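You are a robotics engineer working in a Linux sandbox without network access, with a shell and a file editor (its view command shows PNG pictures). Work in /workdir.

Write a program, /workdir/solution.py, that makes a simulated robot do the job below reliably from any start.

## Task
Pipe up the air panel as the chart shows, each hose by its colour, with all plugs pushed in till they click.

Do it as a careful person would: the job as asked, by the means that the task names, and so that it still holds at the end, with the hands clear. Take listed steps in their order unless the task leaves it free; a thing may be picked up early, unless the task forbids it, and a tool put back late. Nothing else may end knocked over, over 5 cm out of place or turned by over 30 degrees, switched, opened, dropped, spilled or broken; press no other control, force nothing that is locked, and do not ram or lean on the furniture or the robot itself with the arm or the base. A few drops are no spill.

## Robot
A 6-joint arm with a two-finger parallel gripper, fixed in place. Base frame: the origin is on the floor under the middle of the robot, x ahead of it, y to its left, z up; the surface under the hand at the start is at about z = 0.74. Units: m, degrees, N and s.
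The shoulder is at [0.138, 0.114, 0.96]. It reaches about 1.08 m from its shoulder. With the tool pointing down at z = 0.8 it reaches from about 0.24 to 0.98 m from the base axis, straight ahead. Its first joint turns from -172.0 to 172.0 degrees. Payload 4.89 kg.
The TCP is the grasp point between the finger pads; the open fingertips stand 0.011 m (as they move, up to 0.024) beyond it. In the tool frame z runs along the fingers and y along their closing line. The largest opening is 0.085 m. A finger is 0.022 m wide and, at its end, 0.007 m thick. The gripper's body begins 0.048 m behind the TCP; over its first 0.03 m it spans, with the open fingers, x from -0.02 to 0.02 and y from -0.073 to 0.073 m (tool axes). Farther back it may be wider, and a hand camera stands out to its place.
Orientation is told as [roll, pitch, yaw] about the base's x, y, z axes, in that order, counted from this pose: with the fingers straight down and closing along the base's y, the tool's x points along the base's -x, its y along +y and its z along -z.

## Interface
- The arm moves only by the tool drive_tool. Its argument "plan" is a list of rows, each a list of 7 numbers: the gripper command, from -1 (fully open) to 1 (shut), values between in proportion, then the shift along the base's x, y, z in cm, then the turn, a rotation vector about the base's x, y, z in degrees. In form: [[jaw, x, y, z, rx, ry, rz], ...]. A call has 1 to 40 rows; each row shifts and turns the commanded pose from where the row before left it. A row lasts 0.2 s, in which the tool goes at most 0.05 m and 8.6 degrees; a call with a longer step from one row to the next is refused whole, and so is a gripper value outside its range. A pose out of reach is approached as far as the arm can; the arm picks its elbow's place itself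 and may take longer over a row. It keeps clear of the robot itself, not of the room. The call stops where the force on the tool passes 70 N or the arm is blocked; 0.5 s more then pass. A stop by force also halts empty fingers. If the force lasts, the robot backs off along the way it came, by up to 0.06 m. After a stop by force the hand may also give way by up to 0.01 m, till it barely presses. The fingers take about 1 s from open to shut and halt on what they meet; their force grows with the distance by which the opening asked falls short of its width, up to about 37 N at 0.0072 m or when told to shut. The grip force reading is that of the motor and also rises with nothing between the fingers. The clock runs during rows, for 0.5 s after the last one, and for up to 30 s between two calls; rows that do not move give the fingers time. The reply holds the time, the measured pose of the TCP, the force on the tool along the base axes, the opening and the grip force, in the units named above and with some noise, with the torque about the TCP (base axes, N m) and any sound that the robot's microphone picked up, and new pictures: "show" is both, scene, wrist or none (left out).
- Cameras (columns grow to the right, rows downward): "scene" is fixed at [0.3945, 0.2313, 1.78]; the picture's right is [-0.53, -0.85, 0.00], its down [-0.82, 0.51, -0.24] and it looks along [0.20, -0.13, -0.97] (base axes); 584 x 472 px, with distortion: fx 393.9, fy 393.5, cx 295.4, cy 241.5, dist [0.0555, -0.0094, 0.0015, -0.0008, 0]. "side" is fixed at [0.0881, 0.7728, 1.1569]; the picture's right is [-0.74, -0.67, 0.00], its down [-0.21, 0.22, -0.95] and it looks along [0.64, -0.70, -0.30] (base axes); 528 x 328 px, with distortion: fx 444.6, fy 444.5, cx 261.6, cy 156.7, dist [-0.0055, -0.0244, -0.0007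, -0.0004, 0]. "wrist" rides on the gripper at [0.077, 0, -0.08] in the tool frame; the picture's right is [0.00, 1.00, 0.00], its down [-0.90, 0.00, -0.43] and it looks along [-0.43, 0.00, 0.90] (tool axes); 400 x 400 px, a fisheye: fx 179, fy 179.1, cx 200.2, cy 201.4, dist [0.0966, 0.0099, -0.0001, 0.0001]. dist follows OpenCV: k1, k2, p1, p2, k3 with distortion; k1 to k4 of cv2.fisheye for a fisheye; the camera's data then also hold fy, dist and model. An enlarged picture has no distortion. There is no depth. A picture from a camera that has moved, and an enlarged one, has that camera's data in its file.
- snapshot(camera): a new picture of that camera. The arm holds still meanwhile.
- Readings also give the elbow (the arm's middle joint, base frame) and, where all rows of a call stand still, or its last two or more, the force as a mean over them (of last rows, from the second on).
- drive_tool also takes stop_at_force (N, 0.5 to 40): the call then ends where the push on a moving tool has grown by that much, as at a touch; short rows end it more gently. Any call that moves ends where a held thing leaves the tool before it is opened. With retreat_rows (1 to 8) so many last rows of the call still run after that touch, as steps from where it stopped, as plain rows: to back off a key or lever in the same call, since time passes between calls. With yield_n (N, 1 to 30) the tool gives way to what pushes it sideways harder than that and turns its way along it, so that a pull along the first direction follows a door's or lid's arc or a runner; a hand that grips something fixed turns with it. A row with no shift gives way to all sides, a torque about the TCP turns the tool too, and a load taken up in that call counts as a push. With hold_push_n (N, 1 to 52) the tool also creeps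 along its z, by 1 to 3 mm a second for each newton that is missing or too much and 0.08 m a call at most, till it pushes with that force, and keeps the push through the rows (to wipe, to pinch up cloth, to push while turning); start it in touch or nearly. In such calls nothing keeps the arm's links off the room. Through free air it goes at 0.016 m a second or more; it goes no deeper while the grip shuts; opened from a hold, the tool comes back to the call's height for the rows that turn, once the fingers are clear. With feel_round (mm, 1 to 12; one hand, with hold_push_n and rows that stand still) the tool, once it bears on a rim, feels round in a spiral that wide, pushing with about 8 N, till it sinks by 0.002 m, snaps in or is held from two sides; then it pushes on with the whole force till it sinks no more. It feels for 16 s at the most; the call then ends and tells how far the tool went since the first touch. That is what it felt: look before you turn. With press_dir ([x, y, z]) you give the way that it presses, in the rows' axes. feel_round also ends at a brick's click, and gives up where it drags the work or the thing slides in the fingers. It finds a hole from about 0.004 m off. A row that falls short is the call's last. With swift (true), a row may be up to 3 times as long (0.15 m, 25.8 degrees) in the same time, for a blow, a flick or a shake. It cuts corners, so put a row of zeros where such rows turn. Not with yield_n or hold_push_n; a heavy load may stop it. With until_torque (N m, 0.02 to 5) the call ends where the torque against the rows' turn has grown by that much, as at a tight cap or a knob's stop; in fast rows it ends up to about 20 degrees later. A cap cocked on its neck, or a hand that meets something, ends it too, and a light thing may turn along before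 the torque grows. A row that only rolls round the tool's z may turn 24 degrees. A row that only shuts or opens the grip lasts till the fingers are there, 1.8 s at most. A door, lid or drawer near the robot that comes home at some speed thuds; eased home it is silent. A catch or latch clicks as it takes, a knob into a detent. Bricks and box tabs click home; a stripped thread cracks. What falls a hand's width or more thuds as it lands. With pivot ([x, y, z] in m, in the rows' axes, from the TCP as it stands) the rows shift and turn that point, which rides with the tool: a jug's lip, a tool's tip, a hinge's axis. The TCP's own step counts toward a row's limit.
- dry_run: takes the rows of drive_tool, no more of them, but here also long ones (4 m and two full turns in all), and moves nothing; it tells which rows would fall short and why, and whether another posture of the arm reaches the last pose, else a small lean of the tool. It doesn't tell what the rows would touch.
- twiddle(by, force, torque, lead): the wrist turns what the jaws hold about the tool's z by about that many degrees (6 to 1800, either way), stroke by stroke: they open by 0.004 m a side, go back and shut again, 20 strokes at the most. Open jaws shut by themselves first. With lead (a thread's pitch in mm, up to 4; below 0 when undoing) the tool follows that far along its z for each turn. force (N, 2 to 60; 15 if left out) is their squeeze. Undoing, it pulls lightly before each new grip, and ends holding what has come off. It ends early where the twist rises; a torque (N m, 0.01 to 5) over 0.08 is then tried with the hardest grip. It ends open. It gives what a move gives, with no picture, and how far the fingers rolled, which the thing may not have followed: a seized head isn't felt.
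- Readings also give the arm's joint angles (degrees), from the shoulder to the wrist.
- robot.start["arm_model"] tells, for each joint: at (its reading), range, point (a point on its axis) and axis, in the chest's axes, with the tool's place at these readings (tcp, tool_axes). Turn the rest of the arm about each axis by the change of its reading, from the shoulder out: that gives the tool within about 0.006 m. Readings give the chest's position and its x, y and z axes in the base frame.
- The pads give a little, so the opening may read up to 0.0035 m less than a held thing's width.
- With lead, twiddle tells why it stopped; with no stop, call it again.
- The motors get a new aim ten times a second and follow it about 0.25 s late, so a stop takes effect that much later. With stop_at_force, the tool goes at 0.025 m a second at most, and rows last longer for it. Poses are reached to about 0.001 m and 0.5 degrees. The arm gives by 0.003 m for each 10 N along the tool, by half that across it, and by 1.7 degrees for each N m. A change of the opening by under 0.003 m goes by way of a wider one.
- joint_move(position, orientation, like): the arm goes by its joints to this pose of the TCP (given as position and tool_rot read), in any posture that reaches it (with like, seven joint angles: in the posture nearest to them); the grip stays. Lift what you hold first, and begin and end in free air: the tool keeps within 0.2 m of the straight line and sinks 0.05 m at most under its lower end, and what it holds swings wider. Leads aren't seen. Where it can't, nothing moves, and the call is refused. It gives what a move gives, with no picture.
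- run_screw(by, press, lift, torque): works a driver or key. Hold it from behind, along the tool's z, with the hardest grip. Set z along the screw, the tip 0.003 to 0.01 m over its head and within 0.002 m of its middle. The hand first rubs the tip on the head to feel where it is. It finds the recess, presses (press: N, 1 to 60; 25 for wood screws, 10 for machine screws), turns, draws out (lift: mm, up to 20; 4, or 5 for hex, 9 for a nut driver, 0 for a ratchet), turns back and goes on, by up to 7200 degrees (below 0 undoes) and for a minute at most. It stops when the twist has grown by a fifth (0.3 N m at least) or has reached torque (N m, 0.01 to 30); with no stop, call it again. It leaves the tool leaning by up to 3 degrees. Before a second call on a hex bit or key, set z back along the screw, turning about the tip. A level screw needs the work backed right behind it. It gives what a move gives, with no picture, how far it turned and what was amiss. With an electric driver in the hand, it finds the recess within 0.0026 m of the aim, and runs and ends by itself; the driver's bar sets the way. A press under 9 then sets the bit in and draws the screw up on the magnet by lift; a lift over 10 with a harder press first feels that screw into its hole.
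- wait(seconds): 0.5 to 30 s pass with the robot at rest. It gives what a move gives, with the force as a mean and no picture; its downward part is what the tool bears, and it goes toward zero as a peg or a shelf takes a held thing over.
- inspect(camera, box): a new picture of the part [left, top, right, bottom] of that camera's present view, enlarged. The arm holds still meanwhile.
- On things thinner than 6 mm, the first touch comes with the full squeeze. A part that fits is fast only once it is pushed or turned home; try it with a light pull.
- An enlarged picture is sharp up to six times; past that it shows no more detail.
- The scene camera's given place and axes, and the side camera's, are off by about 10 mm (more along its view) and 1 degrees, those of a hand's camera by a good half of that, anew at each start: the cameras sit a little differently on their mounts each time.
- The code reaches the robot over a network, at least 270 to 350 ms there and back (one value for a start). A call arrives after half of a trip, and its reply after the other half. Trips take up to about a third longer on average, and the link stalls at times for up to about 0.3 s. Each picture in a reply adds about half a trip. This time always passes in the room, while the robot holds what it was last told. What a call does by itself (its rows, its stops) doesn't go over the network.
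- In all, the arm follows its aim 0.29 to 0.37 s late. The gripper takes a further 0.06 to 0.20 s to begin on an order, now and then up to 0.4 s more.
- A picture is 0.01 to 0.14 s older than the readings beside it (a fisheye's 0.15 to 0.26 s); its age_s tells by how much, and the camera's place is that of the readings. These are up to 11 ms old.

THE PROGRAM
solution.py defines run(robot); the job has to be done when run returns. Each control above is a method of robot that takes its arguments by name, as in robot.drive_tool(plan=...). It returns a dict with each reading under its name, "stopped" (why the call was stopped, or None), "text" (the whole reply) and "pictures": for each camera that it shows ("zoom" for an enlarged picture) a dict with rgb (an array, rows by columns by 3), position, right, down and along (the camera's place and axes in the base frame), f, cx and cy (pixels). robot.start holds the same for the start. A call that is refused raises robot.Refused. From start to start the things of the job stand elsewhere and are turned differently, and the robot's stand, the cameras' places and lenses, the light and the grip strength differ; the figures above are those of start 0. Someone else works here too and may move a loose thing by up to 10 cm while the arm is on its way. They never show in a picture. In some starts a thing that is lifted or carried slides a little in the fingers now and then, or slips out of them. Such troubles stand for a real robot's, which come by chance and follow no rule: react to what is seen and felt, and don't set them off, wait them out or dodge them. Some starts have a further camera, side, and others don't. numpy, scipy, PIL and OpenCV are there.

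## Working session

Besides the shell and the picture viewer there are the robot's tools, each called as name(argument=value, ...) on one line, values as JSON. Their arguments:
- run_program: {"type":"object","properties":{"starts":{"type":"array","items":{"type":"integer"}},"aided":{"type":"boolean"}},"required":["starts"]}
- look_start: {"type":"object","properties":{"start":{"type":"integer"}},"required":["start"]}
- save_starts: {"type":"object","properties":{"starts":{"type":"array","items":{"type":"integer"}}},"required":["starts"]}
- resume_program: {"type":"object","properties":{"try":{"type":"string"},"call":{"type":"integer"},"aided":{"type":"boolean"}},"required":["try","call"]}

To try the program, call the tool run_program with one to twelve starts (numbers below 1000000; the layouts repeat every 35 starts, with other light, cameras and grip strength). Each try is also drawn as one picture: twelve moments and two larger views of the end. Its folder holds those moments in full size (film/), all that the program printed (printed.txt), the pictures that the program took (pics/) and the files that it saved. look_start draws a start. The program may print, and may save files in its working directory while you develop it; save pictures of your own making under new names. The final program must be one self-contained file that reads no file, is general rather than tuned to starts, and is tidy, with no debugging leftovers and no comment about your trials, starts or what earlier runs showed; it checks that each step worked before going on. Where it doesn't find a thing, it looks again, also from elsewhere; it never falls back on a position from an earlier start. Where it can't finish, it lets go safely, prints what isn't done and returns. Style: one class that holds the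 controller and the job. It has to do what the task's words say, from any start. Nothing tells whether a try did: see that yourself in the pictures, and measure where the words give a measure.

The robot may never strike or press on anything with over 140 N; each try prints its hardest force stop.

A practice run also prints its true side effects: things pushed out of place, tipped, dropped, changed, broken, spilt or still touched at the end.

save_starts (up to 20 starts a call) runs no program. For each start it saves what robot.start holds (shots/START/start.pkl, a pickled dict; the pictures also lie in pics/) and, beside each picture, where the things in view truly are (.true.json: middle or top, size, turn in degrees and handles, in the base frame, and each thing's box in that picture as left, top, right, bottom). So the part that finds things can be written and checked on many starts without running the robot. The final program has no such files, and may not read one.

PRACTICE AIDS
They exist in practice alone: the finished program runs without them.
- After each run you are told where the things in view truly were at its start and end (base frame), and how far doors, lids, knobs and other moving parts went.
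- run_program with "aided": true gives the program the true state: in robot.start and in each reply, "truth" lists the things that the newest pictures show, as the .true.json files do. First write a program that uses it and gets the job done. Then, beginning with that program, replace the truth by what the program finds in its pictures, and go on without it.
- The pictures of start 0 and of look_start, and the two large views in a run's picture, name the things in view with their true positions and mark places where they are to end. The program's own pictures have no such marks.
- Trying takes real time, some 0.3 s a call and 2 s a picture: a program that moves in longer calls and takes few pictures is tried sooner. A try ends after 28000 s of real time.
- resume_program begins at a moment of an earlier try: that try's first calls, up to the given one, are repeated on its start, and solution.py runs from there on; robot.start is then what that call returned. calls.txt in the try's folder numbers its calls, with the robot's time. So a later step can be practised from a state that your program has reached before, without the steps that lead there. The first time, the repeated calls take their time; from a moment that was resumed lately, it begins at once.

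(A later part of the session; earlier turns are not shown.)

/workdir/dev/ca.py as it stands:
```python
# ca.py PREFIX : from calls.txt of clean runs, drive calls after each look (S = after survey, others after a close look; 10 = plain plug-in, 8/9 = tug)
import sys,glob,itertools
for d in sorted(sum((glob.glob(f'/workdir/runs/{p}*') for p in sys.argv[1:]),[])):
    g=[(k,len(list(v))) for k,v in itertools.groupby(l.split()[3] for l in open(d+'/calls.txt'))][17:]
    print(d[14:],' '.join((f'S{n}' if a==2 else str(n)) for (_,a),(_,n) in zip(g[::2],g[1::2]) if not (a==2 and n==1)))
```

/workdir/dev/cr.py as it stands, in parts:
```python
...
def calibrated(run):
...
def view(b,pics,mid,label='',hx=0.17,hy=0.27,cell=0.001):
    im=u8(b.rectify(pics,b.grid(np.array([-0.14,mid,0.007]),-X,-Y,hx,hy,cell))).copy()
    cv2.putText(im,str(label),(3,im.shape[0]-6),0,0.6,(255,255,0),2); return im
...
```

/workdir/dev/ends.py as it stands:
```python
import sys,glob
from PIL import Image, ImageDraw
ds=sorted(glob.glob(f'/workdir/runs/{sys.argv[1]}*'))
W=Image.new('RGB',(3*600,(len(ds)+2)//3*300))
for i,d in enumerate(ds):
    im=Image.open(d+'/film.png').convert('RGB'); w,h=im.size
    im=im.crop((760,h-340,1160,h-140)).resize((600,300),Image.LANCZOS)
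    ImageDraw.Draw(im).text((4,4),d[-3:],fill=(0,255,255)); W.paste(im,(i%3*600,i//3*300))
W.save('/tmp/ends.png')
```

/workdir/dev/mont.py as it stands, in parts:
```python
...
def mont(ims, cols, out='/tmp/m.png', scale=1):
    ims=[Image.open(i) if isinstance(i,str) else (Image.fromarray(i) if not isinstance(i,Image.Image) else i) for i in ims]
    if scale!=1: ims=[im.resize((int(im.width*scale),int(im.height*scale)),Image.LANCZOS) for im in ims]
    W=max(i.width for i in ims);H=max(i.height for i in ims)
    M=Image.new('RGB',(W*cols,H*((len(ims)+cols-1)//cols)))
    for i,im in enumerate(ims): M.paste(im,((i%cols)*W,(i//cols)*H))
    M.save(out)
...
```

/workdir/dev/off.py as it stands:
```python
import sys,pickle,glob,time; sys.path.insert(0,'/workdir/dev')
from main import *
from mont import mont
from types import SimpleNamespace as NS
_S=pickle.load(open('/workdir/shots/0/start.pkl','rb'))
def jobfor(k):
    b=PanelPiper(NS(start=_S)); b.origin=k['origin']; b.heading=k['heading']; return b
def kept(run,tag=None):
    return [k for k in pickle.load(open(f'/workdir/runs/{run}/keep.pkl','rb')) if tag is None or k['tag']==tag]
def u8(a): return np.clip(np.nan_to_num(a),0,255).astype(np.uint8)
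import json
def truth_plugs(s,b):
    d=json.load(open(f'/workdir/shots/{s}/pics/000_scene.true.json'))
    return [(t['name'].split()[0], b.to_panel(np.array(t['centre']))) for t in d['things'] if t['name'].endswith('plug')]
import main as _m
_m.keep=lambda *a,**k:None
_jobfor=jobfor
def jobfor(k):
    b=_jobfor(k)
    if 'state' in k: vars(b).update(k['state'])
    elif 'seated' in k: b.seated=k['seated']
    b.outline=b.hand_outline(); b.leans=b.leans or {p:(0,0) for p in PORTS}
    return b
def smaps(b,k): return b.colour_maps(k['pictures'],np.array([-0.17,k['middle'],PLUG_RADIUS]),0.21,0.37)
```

run_program(starts=[654,655,656,657,658,659,660,661,662,663,664,665])

```text
start 654: the program ran to its end; ended at 550 s after 209 calls; force stops 0; side effects: none; picture: runs/043_start654/film.png
truly, at the start (base frame, m): black air hose middle [0.675, 0.609, 0.742]; black hose plug middle [0.676, 0.471, 0.747], turned 16.0 degrees; black hose plug middle [0.73, 0.482, 0.747], turned 29.0 degrees; black air hose middle [0.698, 0.474, 0.744]; black hose plug middle [0.641, 0.35, 0.747], turned -9.0 degrees; black hose plug middle [0.696, 0.337, 0.747], turned -8.0 degrees; blue air hose middle [0.602, -0.107, 0.742]; blue hose plug middle [0.608, 0.032, 0.747], turned 177.0 degrees; blue hose plug middle [0.662, 0.018, 0.747], turned 176.0 degrees; white air hose middle [0.658, 0.13, 0.743]; white hose plug middle [0.639, 0.211, 0.747], turned -40.0 degrees; white hose plug middle [0.695, 0.213, 0.747], turned -158.0 degrees; blue air hose middle [0.696, -0.054, 0.742]; blue hose plug middle [0.682, 0.088, 0.747], turned -143.0 degrees; blue hose plug middle [0.736, 0.073, 0.747], turned 170.0 degrees; red air hose middle [0.788, 0.317, 0.746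]
truly, at the end (base frame, m): black air hose middle [0.699, 0.394, 0.756]; black hose plug middle [0.824, 0.283, 0.78], turned 103.0 degrees; black hose plug middle [0.824, 0.495, 0.78], turned -93.0 degrees; black air hose middle [0.718, 0.407, 0.759]; black hose plug middle [0.824, 0.241, 0.78], turned -88.0 degrees; black hose plug middle [0.824, 0.57, 0.78], turned -91.0 degrees; blue air hose middle [0.723, 0.026, 0.765]; blue hose plug middle [0.824, 0.199, 0.781], turned 73.0 degrees; blue hose plug middle [0.824, -0.145, 0.78], turned 94.0 degrees; white air hose middle [0.747, 0.101, 0.766]; white hose plug middle [0.824, 0.157, 0.78], turned 93.0 degrees; white hose plug middle [0.824, 0.035, 0.78], turned -74.0 degrees; blue air hose middle [0.695, 0.023, 0.757]; blue hose plug middle [0.824, 0.115, 0.78], turned -95.0 degrees; blue hose plug middle [0.824, -0.04, 0.78], turned 93.0 degrees; red air hose middle [0.769, 0.36, 0.76]
All hoses are plugged in.

start 655: the program ran to its end; ended at 584 s after 219 calls; force stops 0; side effects: none; picture: runs/043_start655/film.png
truly, at the start (base frame, m): black air hose middle [0.626, 0.589, 0.742]; black hose plug middle [0.564, 0.466, 0.747], turned -4.0 degrees; black hose plug middle [0.618, 0.451, 0.747], turned -2.0 degrees; black air hose middle [0.639, 0.49, 0.743]; black hose plug middle [0.637, 0.351, 0.747], turned 18.0 degrees; black hose plug middle [0.691, 0.366, 0.747], turned 27.0 degrees; blue air hose middle [0.615, -0.165, 0.742]; blue hose plug middle [0.629, -0.027, 0.747], turned 176.0 degrees; blue hose plug middle [0.683, -0.044, 0.747], turned 172.0 degrees; white air hose middle [0.678, 0.199, 0.743]; white hose plug middle [0.673, 0.286, 0.747], turned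 -57.0 degrees; white hose plug middle [0.727, 0.271, 0.747], turned -32.0 degrees; blue air hose middle [0.723, -0.01, 0.742]; blue hose plug middle [0.643, 0.103, 0.747], turned -143.0 degrees; blue hose plug middle [0.695, 0.125, 0.747], turned -147.0 degrees; red air hose middle [0.735, 0.321, 0.749]
truly, at the end (base frame, m): black air hose middle [0.67, 0.406, 0.76]; black hose plug middle [0.774, 0.241, 0.78], turned 93.0 degrees; black hose plug middle [0.774, 0.57, 0.78], turned -101.0 degrees; black air hose middle [0.657, 0.389, 0.755]; black hose plug middle [0.774, 0.283, 0.78], turned -93.0 degrees; black hose plug middle [0.774, 0.495, 0.78], turned 103.0 degrees; blue air hose middle [0.648, 0.019, 0.757]; blue hose plug middle [0.774, 0.115, 0.78], turned -98.0 degrees; blue hose plug middle [0.774, -0.04, 0.78], turned -112.0 degrees; white air hose middle [0.697, 0.095, 0.765]; white hose plug middle [0.774, 0.157, 0.78], turned 91.0 degrees; white hose plug middle [0.774, 0.035, 0.78], turned -113.0 degrees; blue air hose middle [0.689, 0.025, 0.763]; blue hose plug middle [0.774, 0.199, 0.78], turned -98.0 degrees; blue hose plug middle [0.774, -0.145, 0.78], turned -90.0 degrees; red air hose middle [0.719, 0.36, 0.762]
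All hoses are plugged in.

start 656: the program ran to its end; ended at 711 s after 269 calls; force stops 0; side effects: none; picture: runs/043_start656/film.png
truly, at the start (base frame, m): black air hose middle [0.69, 0.437, 0.742]; black hose plug middle [0.592, 0.34, 0.747], turned 11.0 degrees; black hose plug middle [0.638, 0.309, 0.747], turned -2.0 degrees; black air hose middle [0.733, 0.538, 0.744]; black hose plug middle [0.727, 0.4, 0.747], turned -17.0 degrees; black hose plug middle [0.78, 0.408, 0.747], turned 29.0 degrees; blue air hose middle [0.582, -0.11, 0.742]; blue hose plug middle [0.591, 0.029, 0.747], turned 169.0 degrees; blue hose plug middle [0.645, 0.014, 0.747], turned 177.0 degrees; white air hose middle [0.595, 0.099, 0.743]; white hose plug middle [0.586, 0.186, 0.747], turned -87.0 degrees; white hose plug middle [0.64, 0.174, 0.747], turned -113.0 degrees; blue air hose middle [0.783, -0.2, 0.742]; blue hose plug middle [0.72, -0.077, 0.747], turned -154.0 degrees; blue hose plug middle [0.774, -0.062, 0.747], turned -155.0 degrees; red air hose middle [0.776, 0.281, 0.746]
truly, at the end (base frame, m): black air hose middle [0.784, 0.339, 0.767]; black hose plug middle [0.824, 0.191, 0.781], turned -94.0 degrees; black hose plug middle [0.824, 0.519, 0.78], turned -90.0 degrees; black air hose middle [0.759, 0.271, 0.793]; black hose plug middle [0.824, 0.233, 0.78], turned 91.0 degrees; black hose plug middle [0.824, 0.444, 0.78], turned 90.0 degrees; blue air hose middle [0.724, -0.023, 0.76]; blue hose plug middle [0.824, 0.149, 0.78], turned 109.0 degrees; blue hose plug middle [0.824, -0.195, 0.78], turned 92.0 degrees; white air hose middle [0.747, 0.045, 0.764]; white hose plug middle [0.824, 0.107, 0.779], turned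 100.0 degrees; white hose plug middle [0.824, -0.015, 0.78], turned 88.0 degrees; blue air hose middle [0.694, -0.013, 0.756]; blue hose plug middle [0.824, 0.065, 0.78], turned 91.0 degrees; blue hose plug middle [0.824, -0.09, 0.78], turned 118.0 degrees; red air hose middle [0.77, 0.31, 0.755]
All hoses are plugged in.

start 657: the program ran to its end; ended at 665 s after 248 calls; force stops 0; side effects: none; picture: runs/043_start657/film.png
truly, at the start (base frame, m): black air hose middle [0.672, 0.456, 0.743]; black hose plug middle [0.614, 0.33, 0.747], turned 163.0 degrees; black hose plug middle [0.668, 0.317, 0.747], turned 166.0 degrees; black air hose middle [0.736, 0.542, 0.744]; black hose plug middle [0.75, 0.418, 0.747], turned 25.0 degrees; black hose plug middle [0.793, 0.407, 0.747], turned 16.0 degrees; blue air hose middle [0.544, -0.152, 0.731]; blue hose plug middle [0.583, -0.021, 0.747], turned 149.0 degrees; blue hose plug middle [0.632, -0.05, 0.747], turned 148.0 degrees; white air hose middle [0.687, 0.068, 0.743]; white hose plug middle [0.65, 0.147, 0.747], turned -60.0 degrees; white hose plug middle [0.706, 0.153, 0.747], turned -93.0 degrees; blue air hose middle [0.739, -0.074, 0.743]; blue hose plug middle [0.674, 0.048, 0.747], turned 148.0 degrees; blue hose plug middle [0.727, 0.064, 0.747], turned -136.0 degrees; red air hose middle [0.768, 0.29, 0.746]
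truly, at the end (base frame, m): black air hose middle [0.72, 0.357, 0.759]; black hose plug middle [0.824, 0.191, 0.78], turned -98.0 degrees; black hose plug middle [0.824, 0.52, 0.78], turned -91.0 degrees; black air hose middle [0.716, 0.336, 0.759]; black hose plug middle [0.824, 0.445, 0.78], turned 89.0 degrees; black hose plug middle [0.824, 0.233, 0.78], turned 92.0 degrees; blue air hose middle [0.756, -0.005, 0.771]; blue hose plug middle [0.823, 0.149, 0.779], turned -104.0 degrees; blue hose plug middle [0.824, -0.195, 0.78], turned -102.0 degrees; white air hose middle [0.747, 0.043, 0.766]; white hose plug middle [0.824, 0.107, 0.78], turned 89.0 degrees; white hose plug middle [0.824, -0.015, 0.78], turned 93.0 degrees; blue air hose middle [0.694, -0.016, 0.757]; blue hose plug middle [0.824, 0.065, 0.78], turned 86.0 degrees; blue hose plug middle [0.824, -0.09, 0.78], turned 143.0 degrees; red air hose middle [0.769, 0.314, 0.756]
All hoses are plugged in.

start 658: the program ran to its end; ended at 567 s after 209 calls; force stops 0; side effects: none; picture: runs/043_start658/film.png
truly, at the start (base frame, m): black air hose middle [0.616, 0.566, 0.743]; black hose plug middle [0.58, 0.436, 0.747], turned -12.0 degrees; black hose plug middle [0.63, 0.425, 0.747], turned 4.0 degrees; black air hose middle [0.58, 0.432, 0.742]; black hose plug middle [0.511, 0.312, 0.747], turned 150.0 degrees; black hose plug middle [0.564, 0.293, 0.747], turned 2.0 degrees; blue air hose middle [0.511, -0.178, 0.742]; blue hose plug middle [0.503, -0.04, 0.747], turned -178.0 degrees; blue hose plug middle [0.558, -0.048, 0.747], turned -179.0 degrees; white air hose middle [0.483, 0.083, 0.743]; white hose plug middle [0.498, 0.169, 0.747], turned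 -109.0 degrees; white hose plug middle [0.547, 0.142, 0.747], turned -156.0 degrees; blue air hose middle [0.693, -0.149, 0.742]; blue hose plug middle [0.622, -0.034, 0.747], turned -147.0 degrees; blue hose plug middle [0.672, -0.009, 0.747], turned -148.0 degrees; red air hose middle [0.672, 0.261, 0.75]
truly, at the end (base frame, m): black air hose middle [0.606, 0.345, 0.754]; black hose plug middle [0.724, 0.233, 0.78], turned -94.0 degrees; black hose plug middle [0.724, 0.445, 0.78], turned 69.0 degrees; black air hose middle [0.62, 0.358, 0.759]; black hose plug middle [0.724, 0.191, 0.78], turned -103.0 degrees; black hose plug middle [0.724, 0.52, 0.78], turned 100.0 degrees; blue air hose middle [0.624, -0.021, 0.76]; blue hose plug middle [0.724, 0.149, 0.78], turned -91.0 degrees; blue hose plug middle [0.724, -0.195, 0.78], turned -93.0 degrees; white air hose middle [0.646, 0.045, 0.768]; white hose plug middle [0.724, 0.107, 0.78], turned 96.0 degrees; white hose plug middle [0.724, -0.015, 0.78], turned 100.0 degrees; blue air hose middle [0.594, -0.003, 0.756]; blue hose plug middle [0.724, 0.065, 0.78], turned -118.0 degrees; blue hose plug middle [0.724, -0.09, 0.78], turned 96.0 degrees; red air hose middle [0.667, 0.314, 0.762]
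All hoses are plugged in.

start 659: the program ran to its end; ended at 567 s after 217 calls; force stops 0; side effects: none; picture: runs/043_start659/film.png
truly, at the start (base frame, m): black air hose middle [0.674, 0.471, 0.744]; black hose plug middle [0.602, 0.352, 0.747], turned 157.0 degrees; black hose plug middle [0.653, 0.335, 0.747], turned 162.0 degrees; black air hose middle [0.733, 0.459, 0.742]; black hose plug middle [0.712, 0.322, 0.747], turned -1.0 degrees; black hose plug middle [0.766, 0.325, 0.747], turned 166.0 degrees; blue air hose middle [0.623, -0.139, 0.742]; blue hose plug middle [0.583, -0.007, 0.747], turned -164.0 degrees; blue hose plug middle [0.639, -0.002, 0.747], turned -165.0 degrees; white air hose middle [0.679, 0.095, 0.743]; white hose plug middle [0.65, 0.177, 0.747], turned -54.0 degrees; white hose plug middle [0.706, 0.178, 0.747], turned -120.0 degrees; blue air hose middle [0.767, -0.085, 0.742]; blue hose plug middle [0.718, 0.045, 0.747], turned -155.0 degrees; blue hose plug middle [0.774, 0.054, 0.747], turned -160.0 degrees; red air hose middle [0.769, 0.306, 0.746]
truly, at the end (base frame, m): black air hose middle [0.72, 0.356, 0.761]; black hose plug middle [0.824, 0.191, 0.78], turned -58.0 degrees; black hose plug middle [0.824, 0.52, 0.78], turned -91.0 degrees; black air hose middle [0.699, 0.339, 0.756]; black hose plug middle [0.824, 0.233, 0.78], turned 103.0 degrees; black hose plug middle [0.824, 0.445, 0.78], turned 93.0 degrees; blue air hose middle [0.723, -0.024, 0.762]; blue hose plug middle [0.824, 0.149, 0.78], turned 90.0 degrees; blue hose plug middle [0.824, -0.195, 0.78], turned 86.0 degrees; white air hose middle [0.745, 0.045, 0.77]; white hose plug middle [0.824, 0.107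, 0.78], turned 88.0 degrees; white hose plug middle [0.824, -0.015, 0.78], turned -83.0 degrees; blue air hose middle [0.694, -0.014, 0.755]; blue hose plug middle [0.824, 0.065, 0.78], turned -41.0 degrees; blue hose plug middle [0.824, -0.09, 0.78], turned 98.0 degrees; red air hose middle [0.782, 0.296, 0.754]
All hoses are plugged in.

start 660: the program ran to its end; ended at 568 s after 207 calls; force stops 0; side effects: none; picture: runs/043_start660/film.png
truly, at the start (base frame, m): black air hose middle [0.575, 0.588, 0.742]; black hose plug middle [0.487, 0.481, 0.747], turned -20.0 degrees; black hose plug middle [0.537, 0.455, 0.747], turned -18.0 degrees; black air hose middle [0.693, 0.692, 0.742]; black hose plug middle [0.646, 0.562, 0.747], turned -1.0 degrees; black hose plug middle [0.701, 0.554, 0.747], turned 1.0 degrees; blue air hose middle [0.616, 0.085, 0.742]; blue hose plug middle [0.594, 0.222, 0.747], turned -163.0 degrees; blue hose plug middle [0.65, 0.219, 0.747], turned -12.0 degrees; white air hose middle [0.512, 0.293, 0.743]; white hose plug middle [0.474, 0.371, 0.747], turned -45.0 degrees; white hose plug middle [0.529, 0.378, 0.747], turned -111.0 degrees; blue air hose middle [0.682, -0.004, 0.743]; blue hose plug middle [0.603, 0.109, 0.747], turned -161.0 degrees; blue hose plug middle [0.66, 0.135, 0.747], turned 14.0 degrees; red air hose middle [0.69, 0.416, 0.746]
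truly, at the end (base frame, m): black air hose middle [0.62, 0.506, 0.76]; black hose plug middle [0.724, 0.341, 0.78], turned 82.0 degrees; black hose plug middle [0.724, 0.67, 0.78], turned -91.0 degrees; black air hose middle [0.618, 0.488, 0.757]; black hose plug middle [0.724, 0.595, 0.78], turned -70.0 degrees; black hose plug middle [0.724, 0.383, 0.78], turned 90.0 degrees; blue air hose middle [0.599, 0.149, 0.755]; blue hose plug middle [0.724, 0.215, 0.78], turned -107.0 degrees; blue hose plug middle [0.724, 0.06, 0.78], turned -99.0 degrees; white air hose middle [0.646, 0.195, 0.766]; white hose plug middle [0.724, 0.257, 0.78], turned 94.0 degrees; white hose plug middle [0.724, 0.135, 0.78], turned 107.0 degrees; blue air hose middle [0.665, 0.117, 0.772]; blue hose plug middle [0.724, 0.299, 0.78], turned 86.0 degrees; blue hose plug middle [0.724, -0.045, 0.78], turned 21.0 degrees; red air hose middle [0.668, 0.461, 0.759]
All hoses are plugged in.

start 661: the program ran to its end; ended at 683 s after 248 calls; force stops 0; side effects: none; picture: runs/043_start661/film.png
truly, at the start (base frame, m): black air hose middle [0.683, 0.551, 0.742]; black hose plug middle [0.635, 0.421, 0.747], turned -1.0 degrees; black hose plug middle [0.69, 0.412, 0.747], turned 1.0 degrees; black air hose middle [0.811, 0.585, 0.742]; black hose plug middle [0.805, 0.446, 0.747], turned 17.0 degrees; black hose plug middle [0.86, 0.455, 0.747], turned 19.0 degrees; blue air hose middle [0.628, -0.154, 0.742]; blue hose plug middle [0.639, -0.016, 0.747], turned 166.0 degrees; blue hose plug middle [0.693, -0.032, 0.747], turned 169.0 degrees; white air hose middle [0.724, 0.246, 0.743]; white hose plug middle [0.725, 0.333, 0.747], turned -72.0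 degrees; white hose plug middle [0.778, 0.315, 0.747], turned -137.0 degrees; blue air hose middle [0.765, -0.151, 0.742]; blue hose plug middle [0.802, -0.017, 0.747], turned 163.0 degrees; blue hose plug middle [0.852, -0.043, 0.747], turned 162.0 degrees; red air hose middle [0.839, 0.307, 0.749]
truly, at the end (base frame, m): black air hose middle [0.75, 0.39, 0.755]; black hose plug middle [0.874, 0.283, 0.78], turned -91.0 degrees; black hose plug middle [0.874, 0.495, 0.78], turned -91.0 degrees; black air hose middle [0.77, 0.407, 0.76]; black hose plug middle [0.874, 0.241, 0.78], turned -81.0 degrees; black hose plug middle [0.874, 0.57, 0.78], turned -92.0 degrees; blue air hose middle [0.773, 0.027, 0.765]; blue hose plug middle [0.874, 0.199, 0.78], turned 76.0 degrees; blue hose plug middle [0.874, -0.145, 0.78], turned 101.0 degrees; white air hose middle [0.796, 0.095, 0.767]; white hose plug middle [0.874, 0.157, 0.78], turned 86.0 degrees; white hose plug middle [0.874, 0.035, 0.78], turned -102.0 degrees; blue air hose middle [0.744, 0.037, 0.757]; blue hose plug middle [0.874, 0.115, 0.78], turned 92.0 degrees; blue hose plug middle [0.874, -0.04, 0.78], turned -91.0 degrees; red air hose middle [0.817, 0.356, 0.761]
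All hoses are plugged in.

start 662: the program ran to its end; ended at 598 s after 235 calls; force stops 0; side effects: none; picture: runs/043_start662/film.png
truly, at the start (base frame, m): black air hose middle [0.536, 0.492, 0.742]; black hose plug middle [0.551, 0.354, 0.747], turned -172.0 degrees; black hose plug middle [0.604, 0.372, 0.747], turned 26.0 degrees; black air hose middle [0.738, 0.466, 0.742]; black hose plug middle [0.657, 0.36, 0.747], turned -31.0 degrees; black hose plug middle [0.703, 0.329, 0.747], turned -28.0 degrees; blue air hose middle [0.633, -0.232, 0.742]; blue hose plug middle [0.569, -0.109, 0.747], turned -48.0 degrees; blue hose plug middle [0.623, -0.094, 0.747], turned -159.0 degrees; white air hose middle [0.576, 0.017, 0.743]; white hose plug middle [0.578, 0.105, 0.747], turned -82.0 degrees; white hose plug middle [0.631, 0.085, 0.747], turned -152.0 degrees; blue air hose middle [0.588, -0.104, 0.745]; blue hose plug middle [0.579, 0.032, 0.747], turned 173.0 degrees; blue hose plug middle [0.634, 0.022, 0.747], turned -179.0 degrees; red air hose middle [0.71, 0.285, 0.746]
truly, at the end (base frame, m): black air hose middle [0.669, 0.355, 0.762]; black hose plug middle [0.774, 0.191, 0.78], turned 74.0 degrees; black hose plug middle [0.774, 0.52, 0.78], turned 93.0 degrees; black air hose middle [0.649, 0.332, 0.756]; black hose plug middle [0.774, 0.233, 0.78], turned 95.0 degrees; black hose plug middle [0.774, 0.445, 0.78], turned 93.0 degrees; blue air hose middle [0.674, -0.022, 0.762]; blue hose plug middle [0.774, 0.149, 0.78], turned -88.0 degrees; blue hose plug middle [0.774, -0.195, 0.78], turned -95.0 degrees; white air hose middle [0.696, 0.045, 0.766]; white hose plug middle [0.774, 0.107,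 0.78], turned 91.0 degrees; white hose plug middle [0.774, -0.015, 0.78], turned -93.0 degrees; blue air hose middle [0.659, -0.01, 0.756]; blue hose plug middle [0.774, 0.065, 0.78], turned 92.0 degrees; blue hose plug middle [0.774, -0.09, 0.78], turned 107.0 degrees; red air hose middle [0.719, 0.312, 0.759]
All hoses are plugged in.

start 663: the program ran to its end; ended at 575 s after 207 calls; force stops 0; side effects: none; picture: runs/043_start663/film.png
truly, at the start (base frame, m): black air hose middle [0.668, 0.659, 0.742]; black hose plug middle [0.583, 0.549, 0.747], turned -16.0 degrees; black hose plug middle [0.633, 0.525, 0.747], turned -14.0 degrees; black air hose middle [0.564, 0.544, 0.744]; black hose plug middle [0.575, 0.407, 0.747], turned 21.0 degrees; black hose plug middle [0.628, 0.424, 0.747], turned 22.0 degrees; blue air hose middle [0.563, -0.086, 0.742]; blue hose plug middle [0.532, 0.049, 0.747], turned -168.0 degrees; blue hose plug middle [0.588, 0.05, 0.747], turned -169.0 degrees; white air hose middle [0.568, 0.151, 0.743]; white hose plug middle [0.556, 0.238, 0.747], turned -64.0 degrees; white hose plug middle [0.611, 0.227, 0.747], turned -129.0 degrees; blue air hose middle [0.689, -0.08, 0.742]; blue hose plug middle [0.682, 0.059, 0.747], turned -178.0 degrees; blue hose plug middle [0.737, 0.05, 0.747], turned -179.0 degrees; red air hose middle [0.729, 0.382, 0.746]
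truly, at the end (base frame, m): black air hose middle [0.649, 0.439, 0.756]; black hose plug middle [0.774, 0.333, 0.78], turned -92.0 degrees; black hose plug middle [0.774, 0.545, 0.78], turned 116.0 degrees; black air hose middle [0.667, 0.457, 0.761]; black hose plug middle [0.774, 0.291, 0.78], turned 100.0 degrees; black hose plug middle [0.774, 0.62, 0.78], turned -91.0 degrees; blue air hose middle [0.674, 0.076, 0.762]; blue hose plug middle [0.774, 0.249, 0.78], turned 88.0 degrees; blue hose plug middle [0.774, -0.095, 0.78], turned 92.0 degrees; white air hose middle [0.695, 0.145, 0.771]; white hose plug middle [0.774, 0.207, 0.78], turned 84.0 degrees; white hose plug middle [0.774, 0.085, 0.78], turned 37.0 degrees; blue air hose middle [0.644, 0.087, 0.755]; blue hose plug middle [0.774, 0.165, 0.78], turned 92.0 degrees; blue hose plug middle [0.774, 0.01, 0.78], turned -92.0 degrees; red air hose middle [0.719, 0.414, 0.756]
All hoses are plugged in.

start 664: the program ran to its end; ended at 533 s after 193 calls; force stops 0; side effects: none; picture: runs/043_start664/film.png
truly, at the start (base frame, m): black air hose middle [0.623, 0.653, 0.742]; black hose plug middle [0.553, 0.533, 0.747], turned -11.0 degrees; black hose plug middle [0.606, 0.515, 0.747], turned -9.0 degrees; black air hose middle [0.733, 0.637, 0.742]; black hose plug middle [0.672, 0.513, 0.747], turned -7.0 degrees; black hose plug middle [0.726, 0.498, 0.747], turned -5.0 degrees; blue air hose middle [0.6, -0.017, 0.743]; blue hose plug middle [0.528, 0.103, 0.747], turned 19.0 degrees; blue hose plug middle [0.582, 0.12, 0.747], turned 20.0 degrees; white air hose middle [0.572, 0.256, 0.743]; white hose plug middle [0.553, 0.341, 0.747], turned -59.0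 degrees; white hose plug middle [0.609, 0.335, 0.747], turned -124.0 degrees; blue air hose middle [0.669, -0.086, 0.743]; blue hose plug middle [0.704, 0.048, 0.747], turned 154.0 degrees; blue hose plug middle [0.755, 0.024, 0.747], turned -151.0 degrees; red air hose middle [0.739, 0.362, 0.746]
truly, at the end (base frame, m): black air hose middle [0.67, 0.456, 0.76]; black hose plug middle [0.774, 0.291, 0.78], turned -91.0 degrees; black hose plug middle [0.774, 0.62, 0.78], turned -91.0 degrees; black air hose middle [0.667, 0.439, 0.757]; black hose plug middle [0.774, 0.545, 0.78], turned -90.0 degrees; black hose plug middle [0.774, 0.333, 0.78], turned 90.0 degrees; blue air hose middle [0.678, 0.078, 0.766]; blue hose plug middle [0.774, 0.249, 0.78], turned 89.0 degrees; blue hose plug middle [0.774, -0.095, 0.78], turned -91.0 degrees; white air hose middle [0.696, 0.145, 0.767]; white hose plug middle [0.774, 0.207, 0.78], turned 87.0 degrees; white hose plug middle [0.774, 0.085, 0.78], turned -88.0 degrees; blue air hose middle [0.681, 0.042, 0.759]; blue hose plug middle [0.774, 0.165, 0.78], turned -89.0 degrees; blue hose plug middle [0.774, 0.01, 0.78], turned -90.0 degrees; red air hose middle [0.718, 0.409, 0.759]
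All hoses are plugged in.

start 665: the program ran to its end; ended at 714 s after 260 calls; force stops 0; side effects: none; picture: runs/043_start665/film.png
truly, at the start (base frame, m): black air hose middle [0.699, 0.522, 0.746]; black hose plug middle [0.647, 0.402, 0.747], turned 149.0 degrees; black hose plug middle [0.702, 0.39, 0.747], turned -9.0 degrees; black air hose middle [0.685, 0.45, 0.743]; black hose plug middle [0.66, 0.313, 0.747], turned -3.0 degrees; black hose plug middle [0.717, 0.315, 0.747], turned 7.0 degrees; blue air hose middle [0.727, -0.117, 0.742]; blue hose plug middle [0.658, 0.003, 0.747], turned 5.0 degrees; blue hose plug middle [0.712, 0.021, 0.747], turned -132.0 degrees; white air hose middle [0.584, 0.051, 0.743]; white hose plug middle [0.539, 0.126, 0.747], turned -41.0 degrees; white hose plug middle [0.594, 0.138, 0.747], turned -107.0 degrees; blue air hose middle [0.732, -0.26, 0.743]; blue hose plug middle [0.672, -0.136, 0.747], turned -161.0 degrees; blue hose plug middle [0.726, -0.121, 0.747], turned -174.0 degrees; red air hose middle [0.704, 0.239, 0.746]
truly, at the end (base frame, m): black air hose middle [0.67, 0.306, 0.762]; black hose plug middle [0.773, 0.141, 0.781], turned -70.0 degrees; black hose plug middle [0.774, 0.47, 0.78], turned -90.0 degrees; black air hose middle [0.649, 0.288, 0.756]; black hose plug middle [0.774, 0.183, 0.78], turned -102.0 degrees; black hose plug middle [0.774, 0.395, 0.78], turned 92.0 degrees; blue air hose middle [0.703, -0.083, 0.765]; blue hose plug middle [0.774, 0.099, 0.78], turned 90.0 degrees; blue hose plug middle [0.774, -0.245, 0.78], turned 89.0 degrees; white air hose middle [0.695, -0.005, 0.773]; white hose plug middle [0.774, 0.057, 0.78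], turned 91.0 degrees; white hose plug middle [0.774, -0.065, 0.78], turned -78.0 degrees; blue air hose middle [0.644, -0.066, 0.757]; blue hose plug middle [0.774, 0.015, 0.78], turned -80.0 degrees; blue hose plug middle [0.774, -0.14, 0.78], turned -91.0 degrees; red air hose middle [0.719, 0.262, 0.76]
All hoses are plugged in.
```

```bash
cd /workdir; python3 dev/ends.py 043; python3 dev/ca.py 043; cd dev; python3 cr.py 043_start656 L 0 12
```

```text
043_start654 10 10 10 10 1 8 10 10 10 10 1 8 10 10 10
043_start655 10 10 10 10 8 10 1 8 10 10 8 10 10 10 10
043_start656 10 10 10 10 10 10 8 10 1 8 10 1 8 10 10 8 8 10 S8 10
043_start657 10 10 10 8 6 6 10 8 10 10 1 6 10 11 S8 10 10 10
043_start658 1 8 10 10 10 10 10 10 10 10 10 1 8 10 10
043_start659 10 10 8 8 10 10 10 10 10 10 10 10 1 6 10
043_start660 10 10 10 8 10 10 10 10 10 1 8 10 10 10
043_start661 1 7 10 1 8 10 10 10 10 10 8 10 10 1 8 10 10 1 8 10
043_start662 10 10 8 10 10 10 10 10 1 8 10 1 8 10 10 1 8 10
043_start663 10 10 10 10 10 10 8 10 10 10 10 1 8 10
043_start664 10 10 10 10 10 10 8 10 10 10 10 10
043_start665 1 9 10 1 8 10 8 10 10 8 10 8 10 10 10 10 10 1 8 10
calib [2, 6, 3, 4, 4, 4, 4] 0.29 [ 1.8  5.8 10.5  5.2 10.2 -4.5] [0.838  0.2757 0.7406] -0.03
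11
```

View /tmp/ends.png

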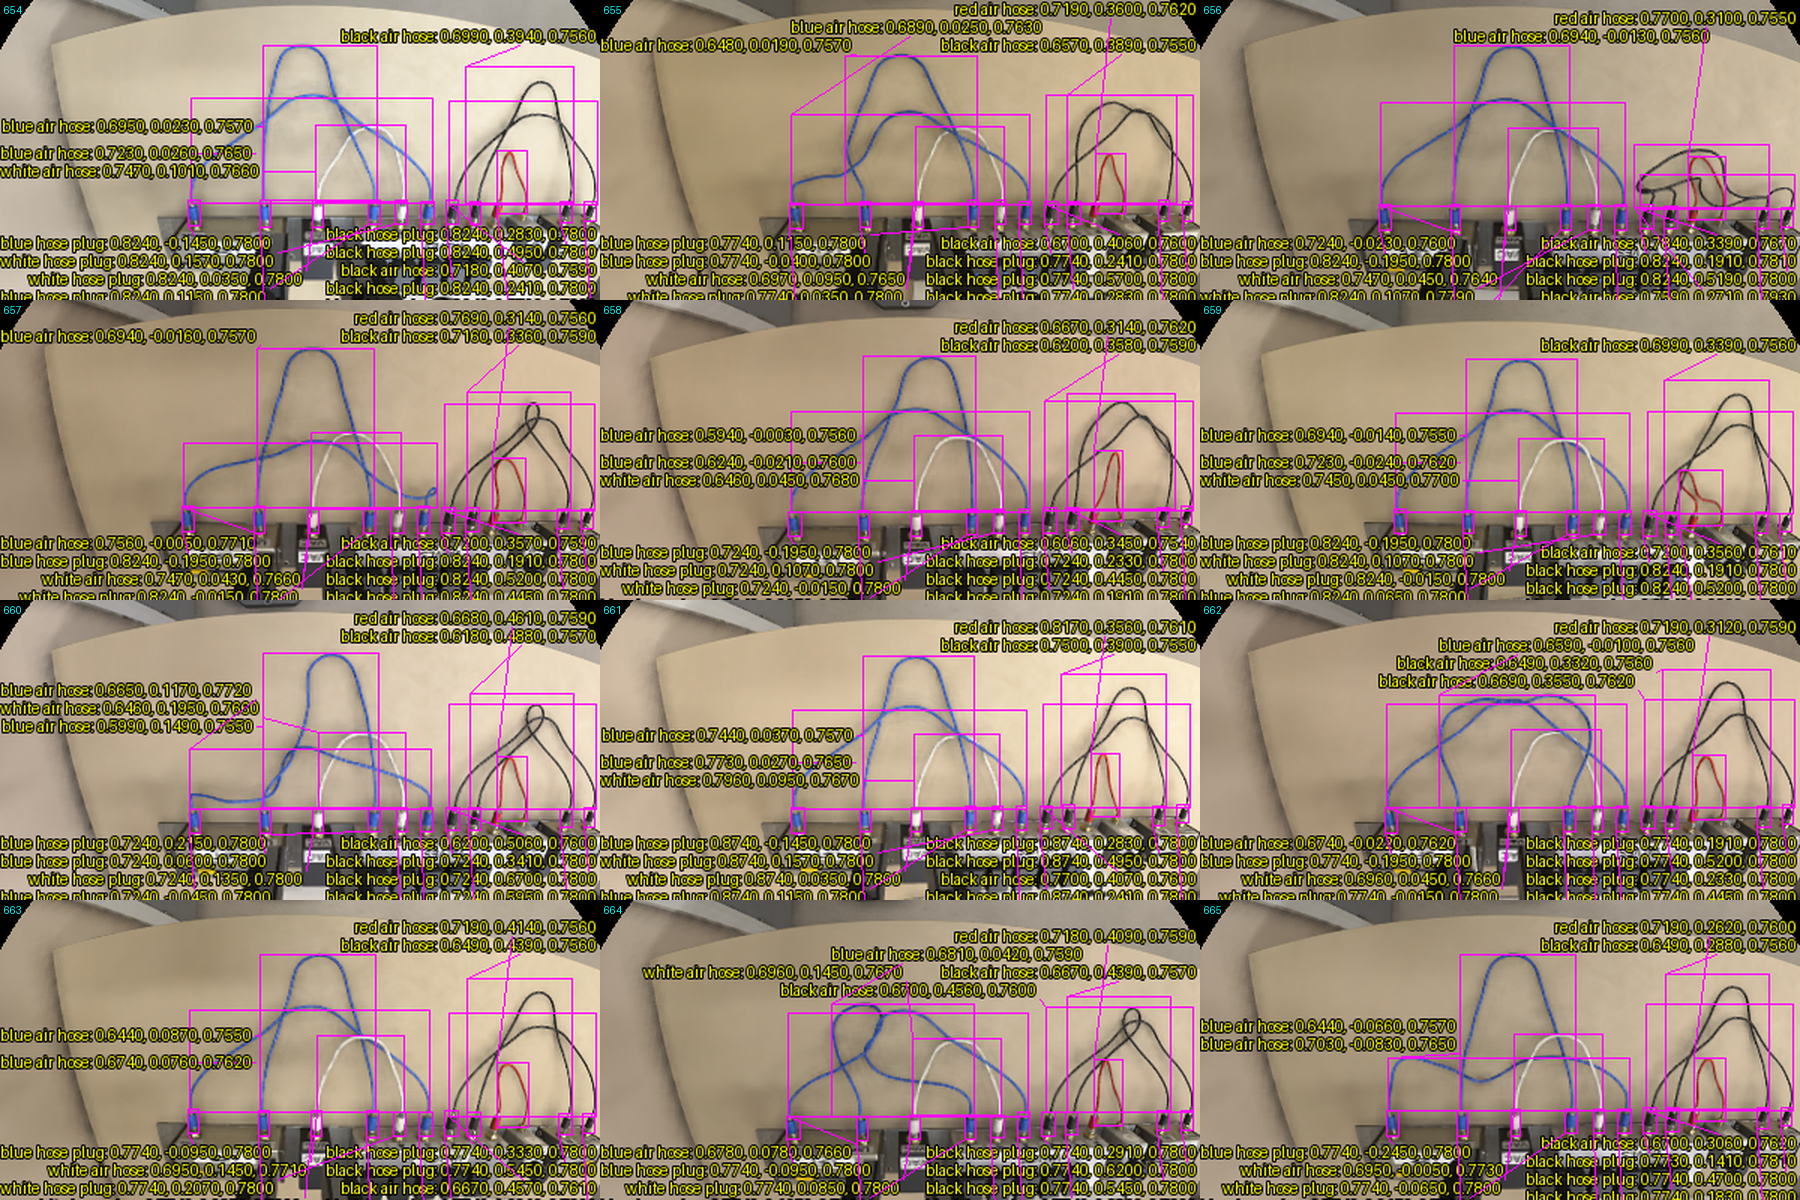

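View /tmp/cr.png

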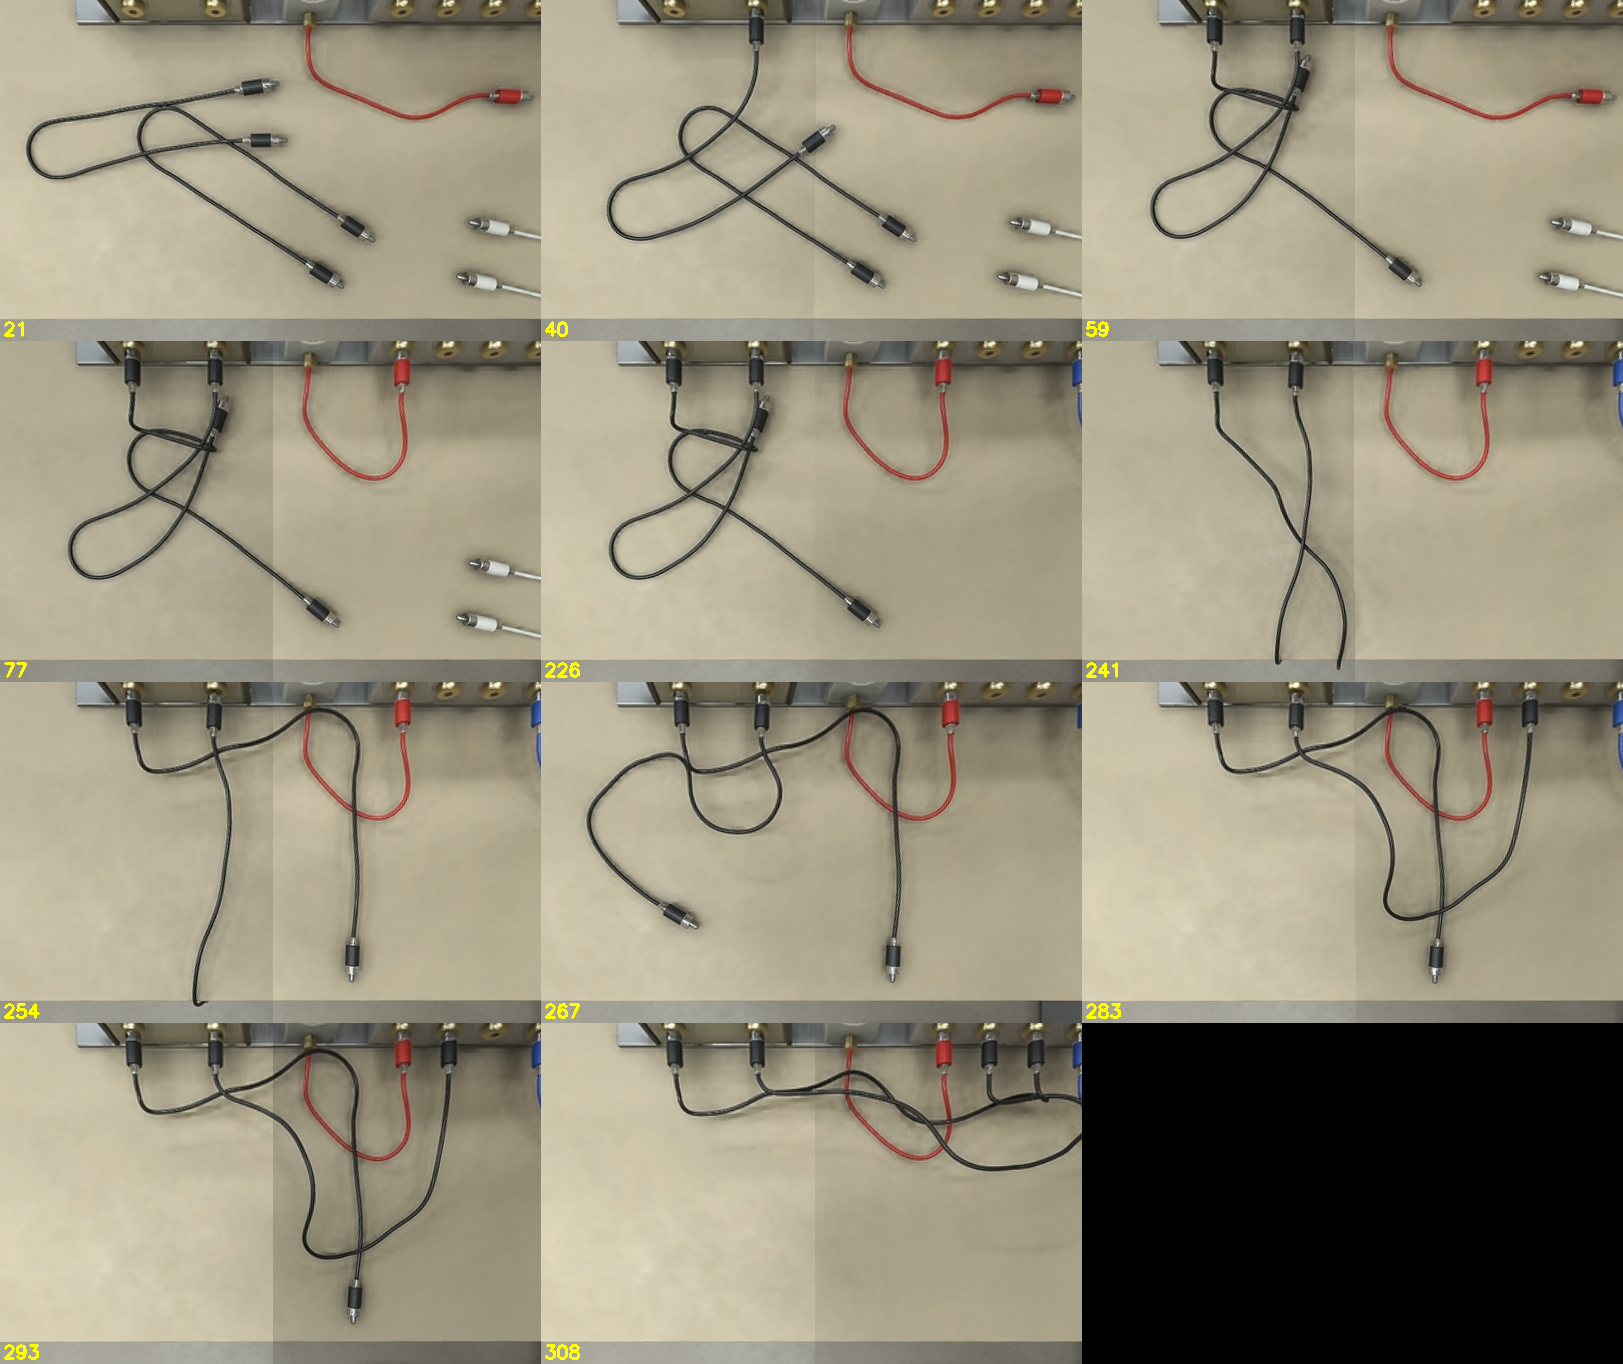

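```bash
cd /workdir/dev; cat > t75.py <<'E'
from cr import *
import io,contextlib
ims=[]
for run in sys.argv[1:]:
    with contextlib.redirect_stdout(io.StringIO()): b,Z_,S=calibrated(run)
    ims+=[view(b,p,0.12 if m>-0.1 else -0.31,f'{run[9:]}:{n}',cell=0.0025) for n,p,m in S]
mont(ims,8,'/tmp/cr.png')
E
python3 t75.py 043_start657 043_start661 043_start665
```

```text
(no output)
```

View /tmp/cr.png

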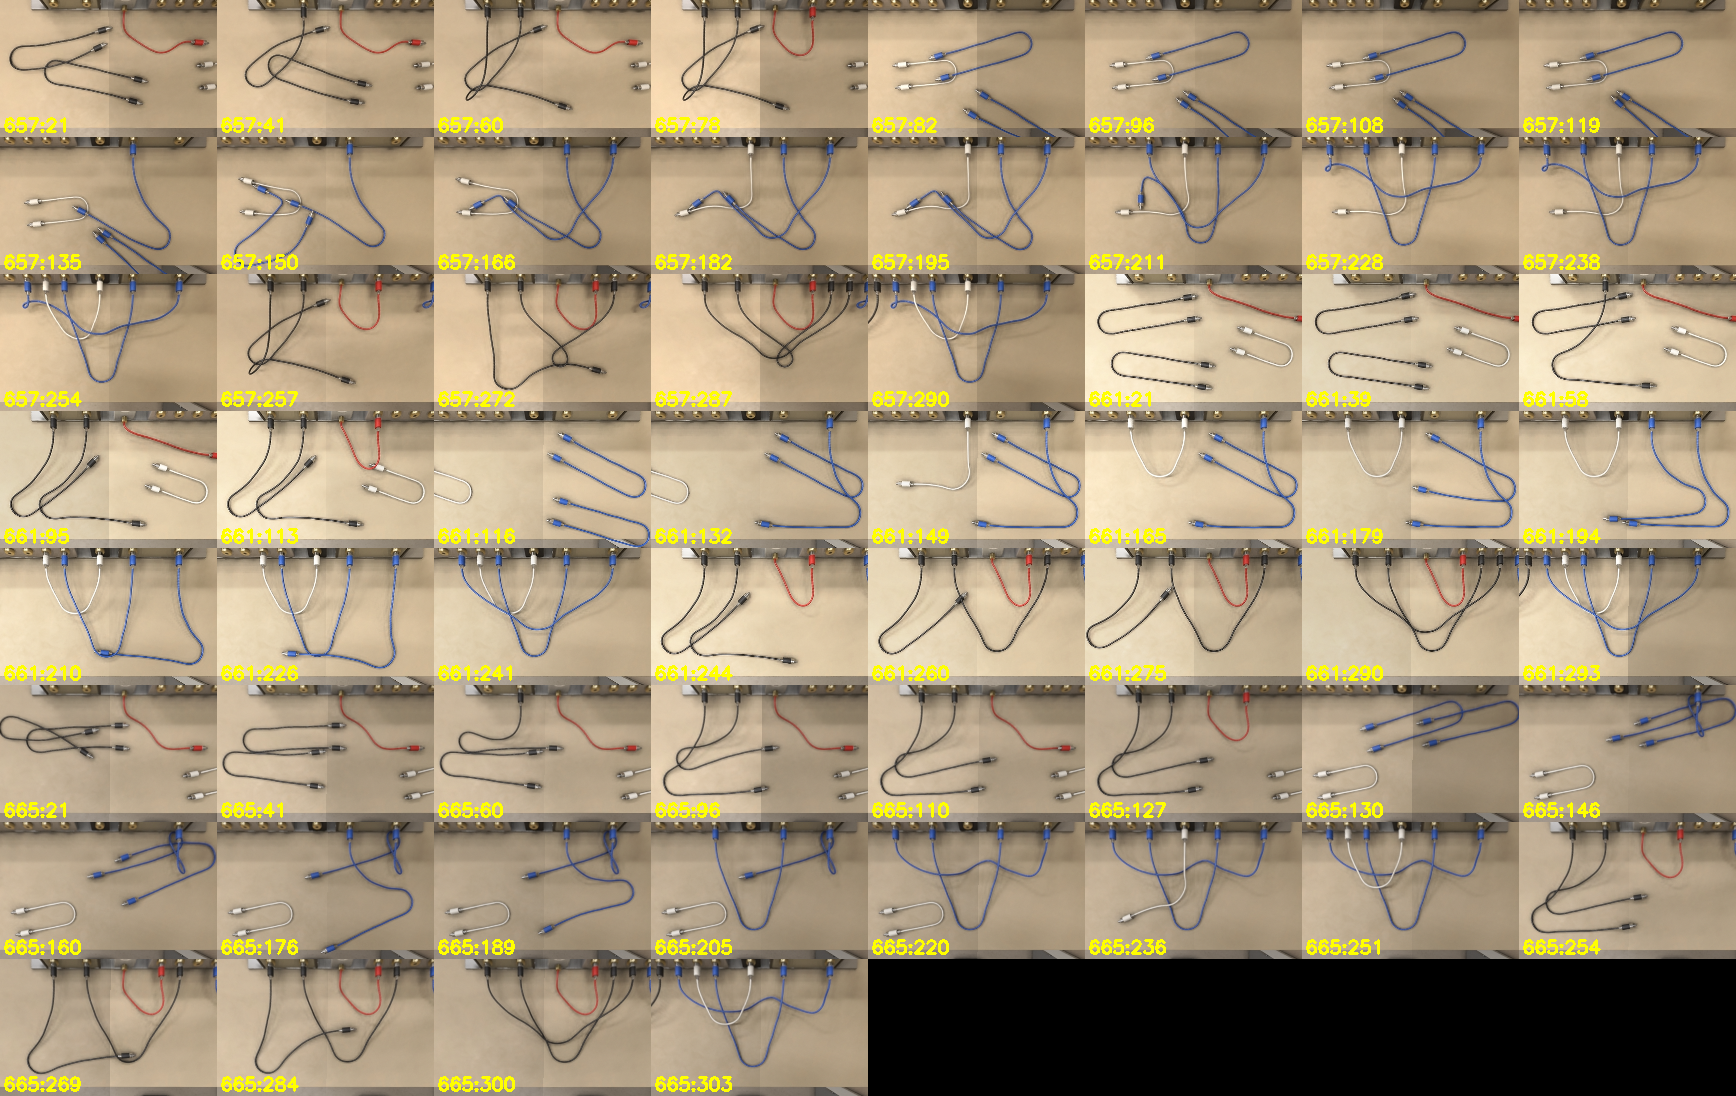

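```bash
cd /workdir; cmp solution.py dev/solution_final_v16.py && echo same
```

```text
same
```

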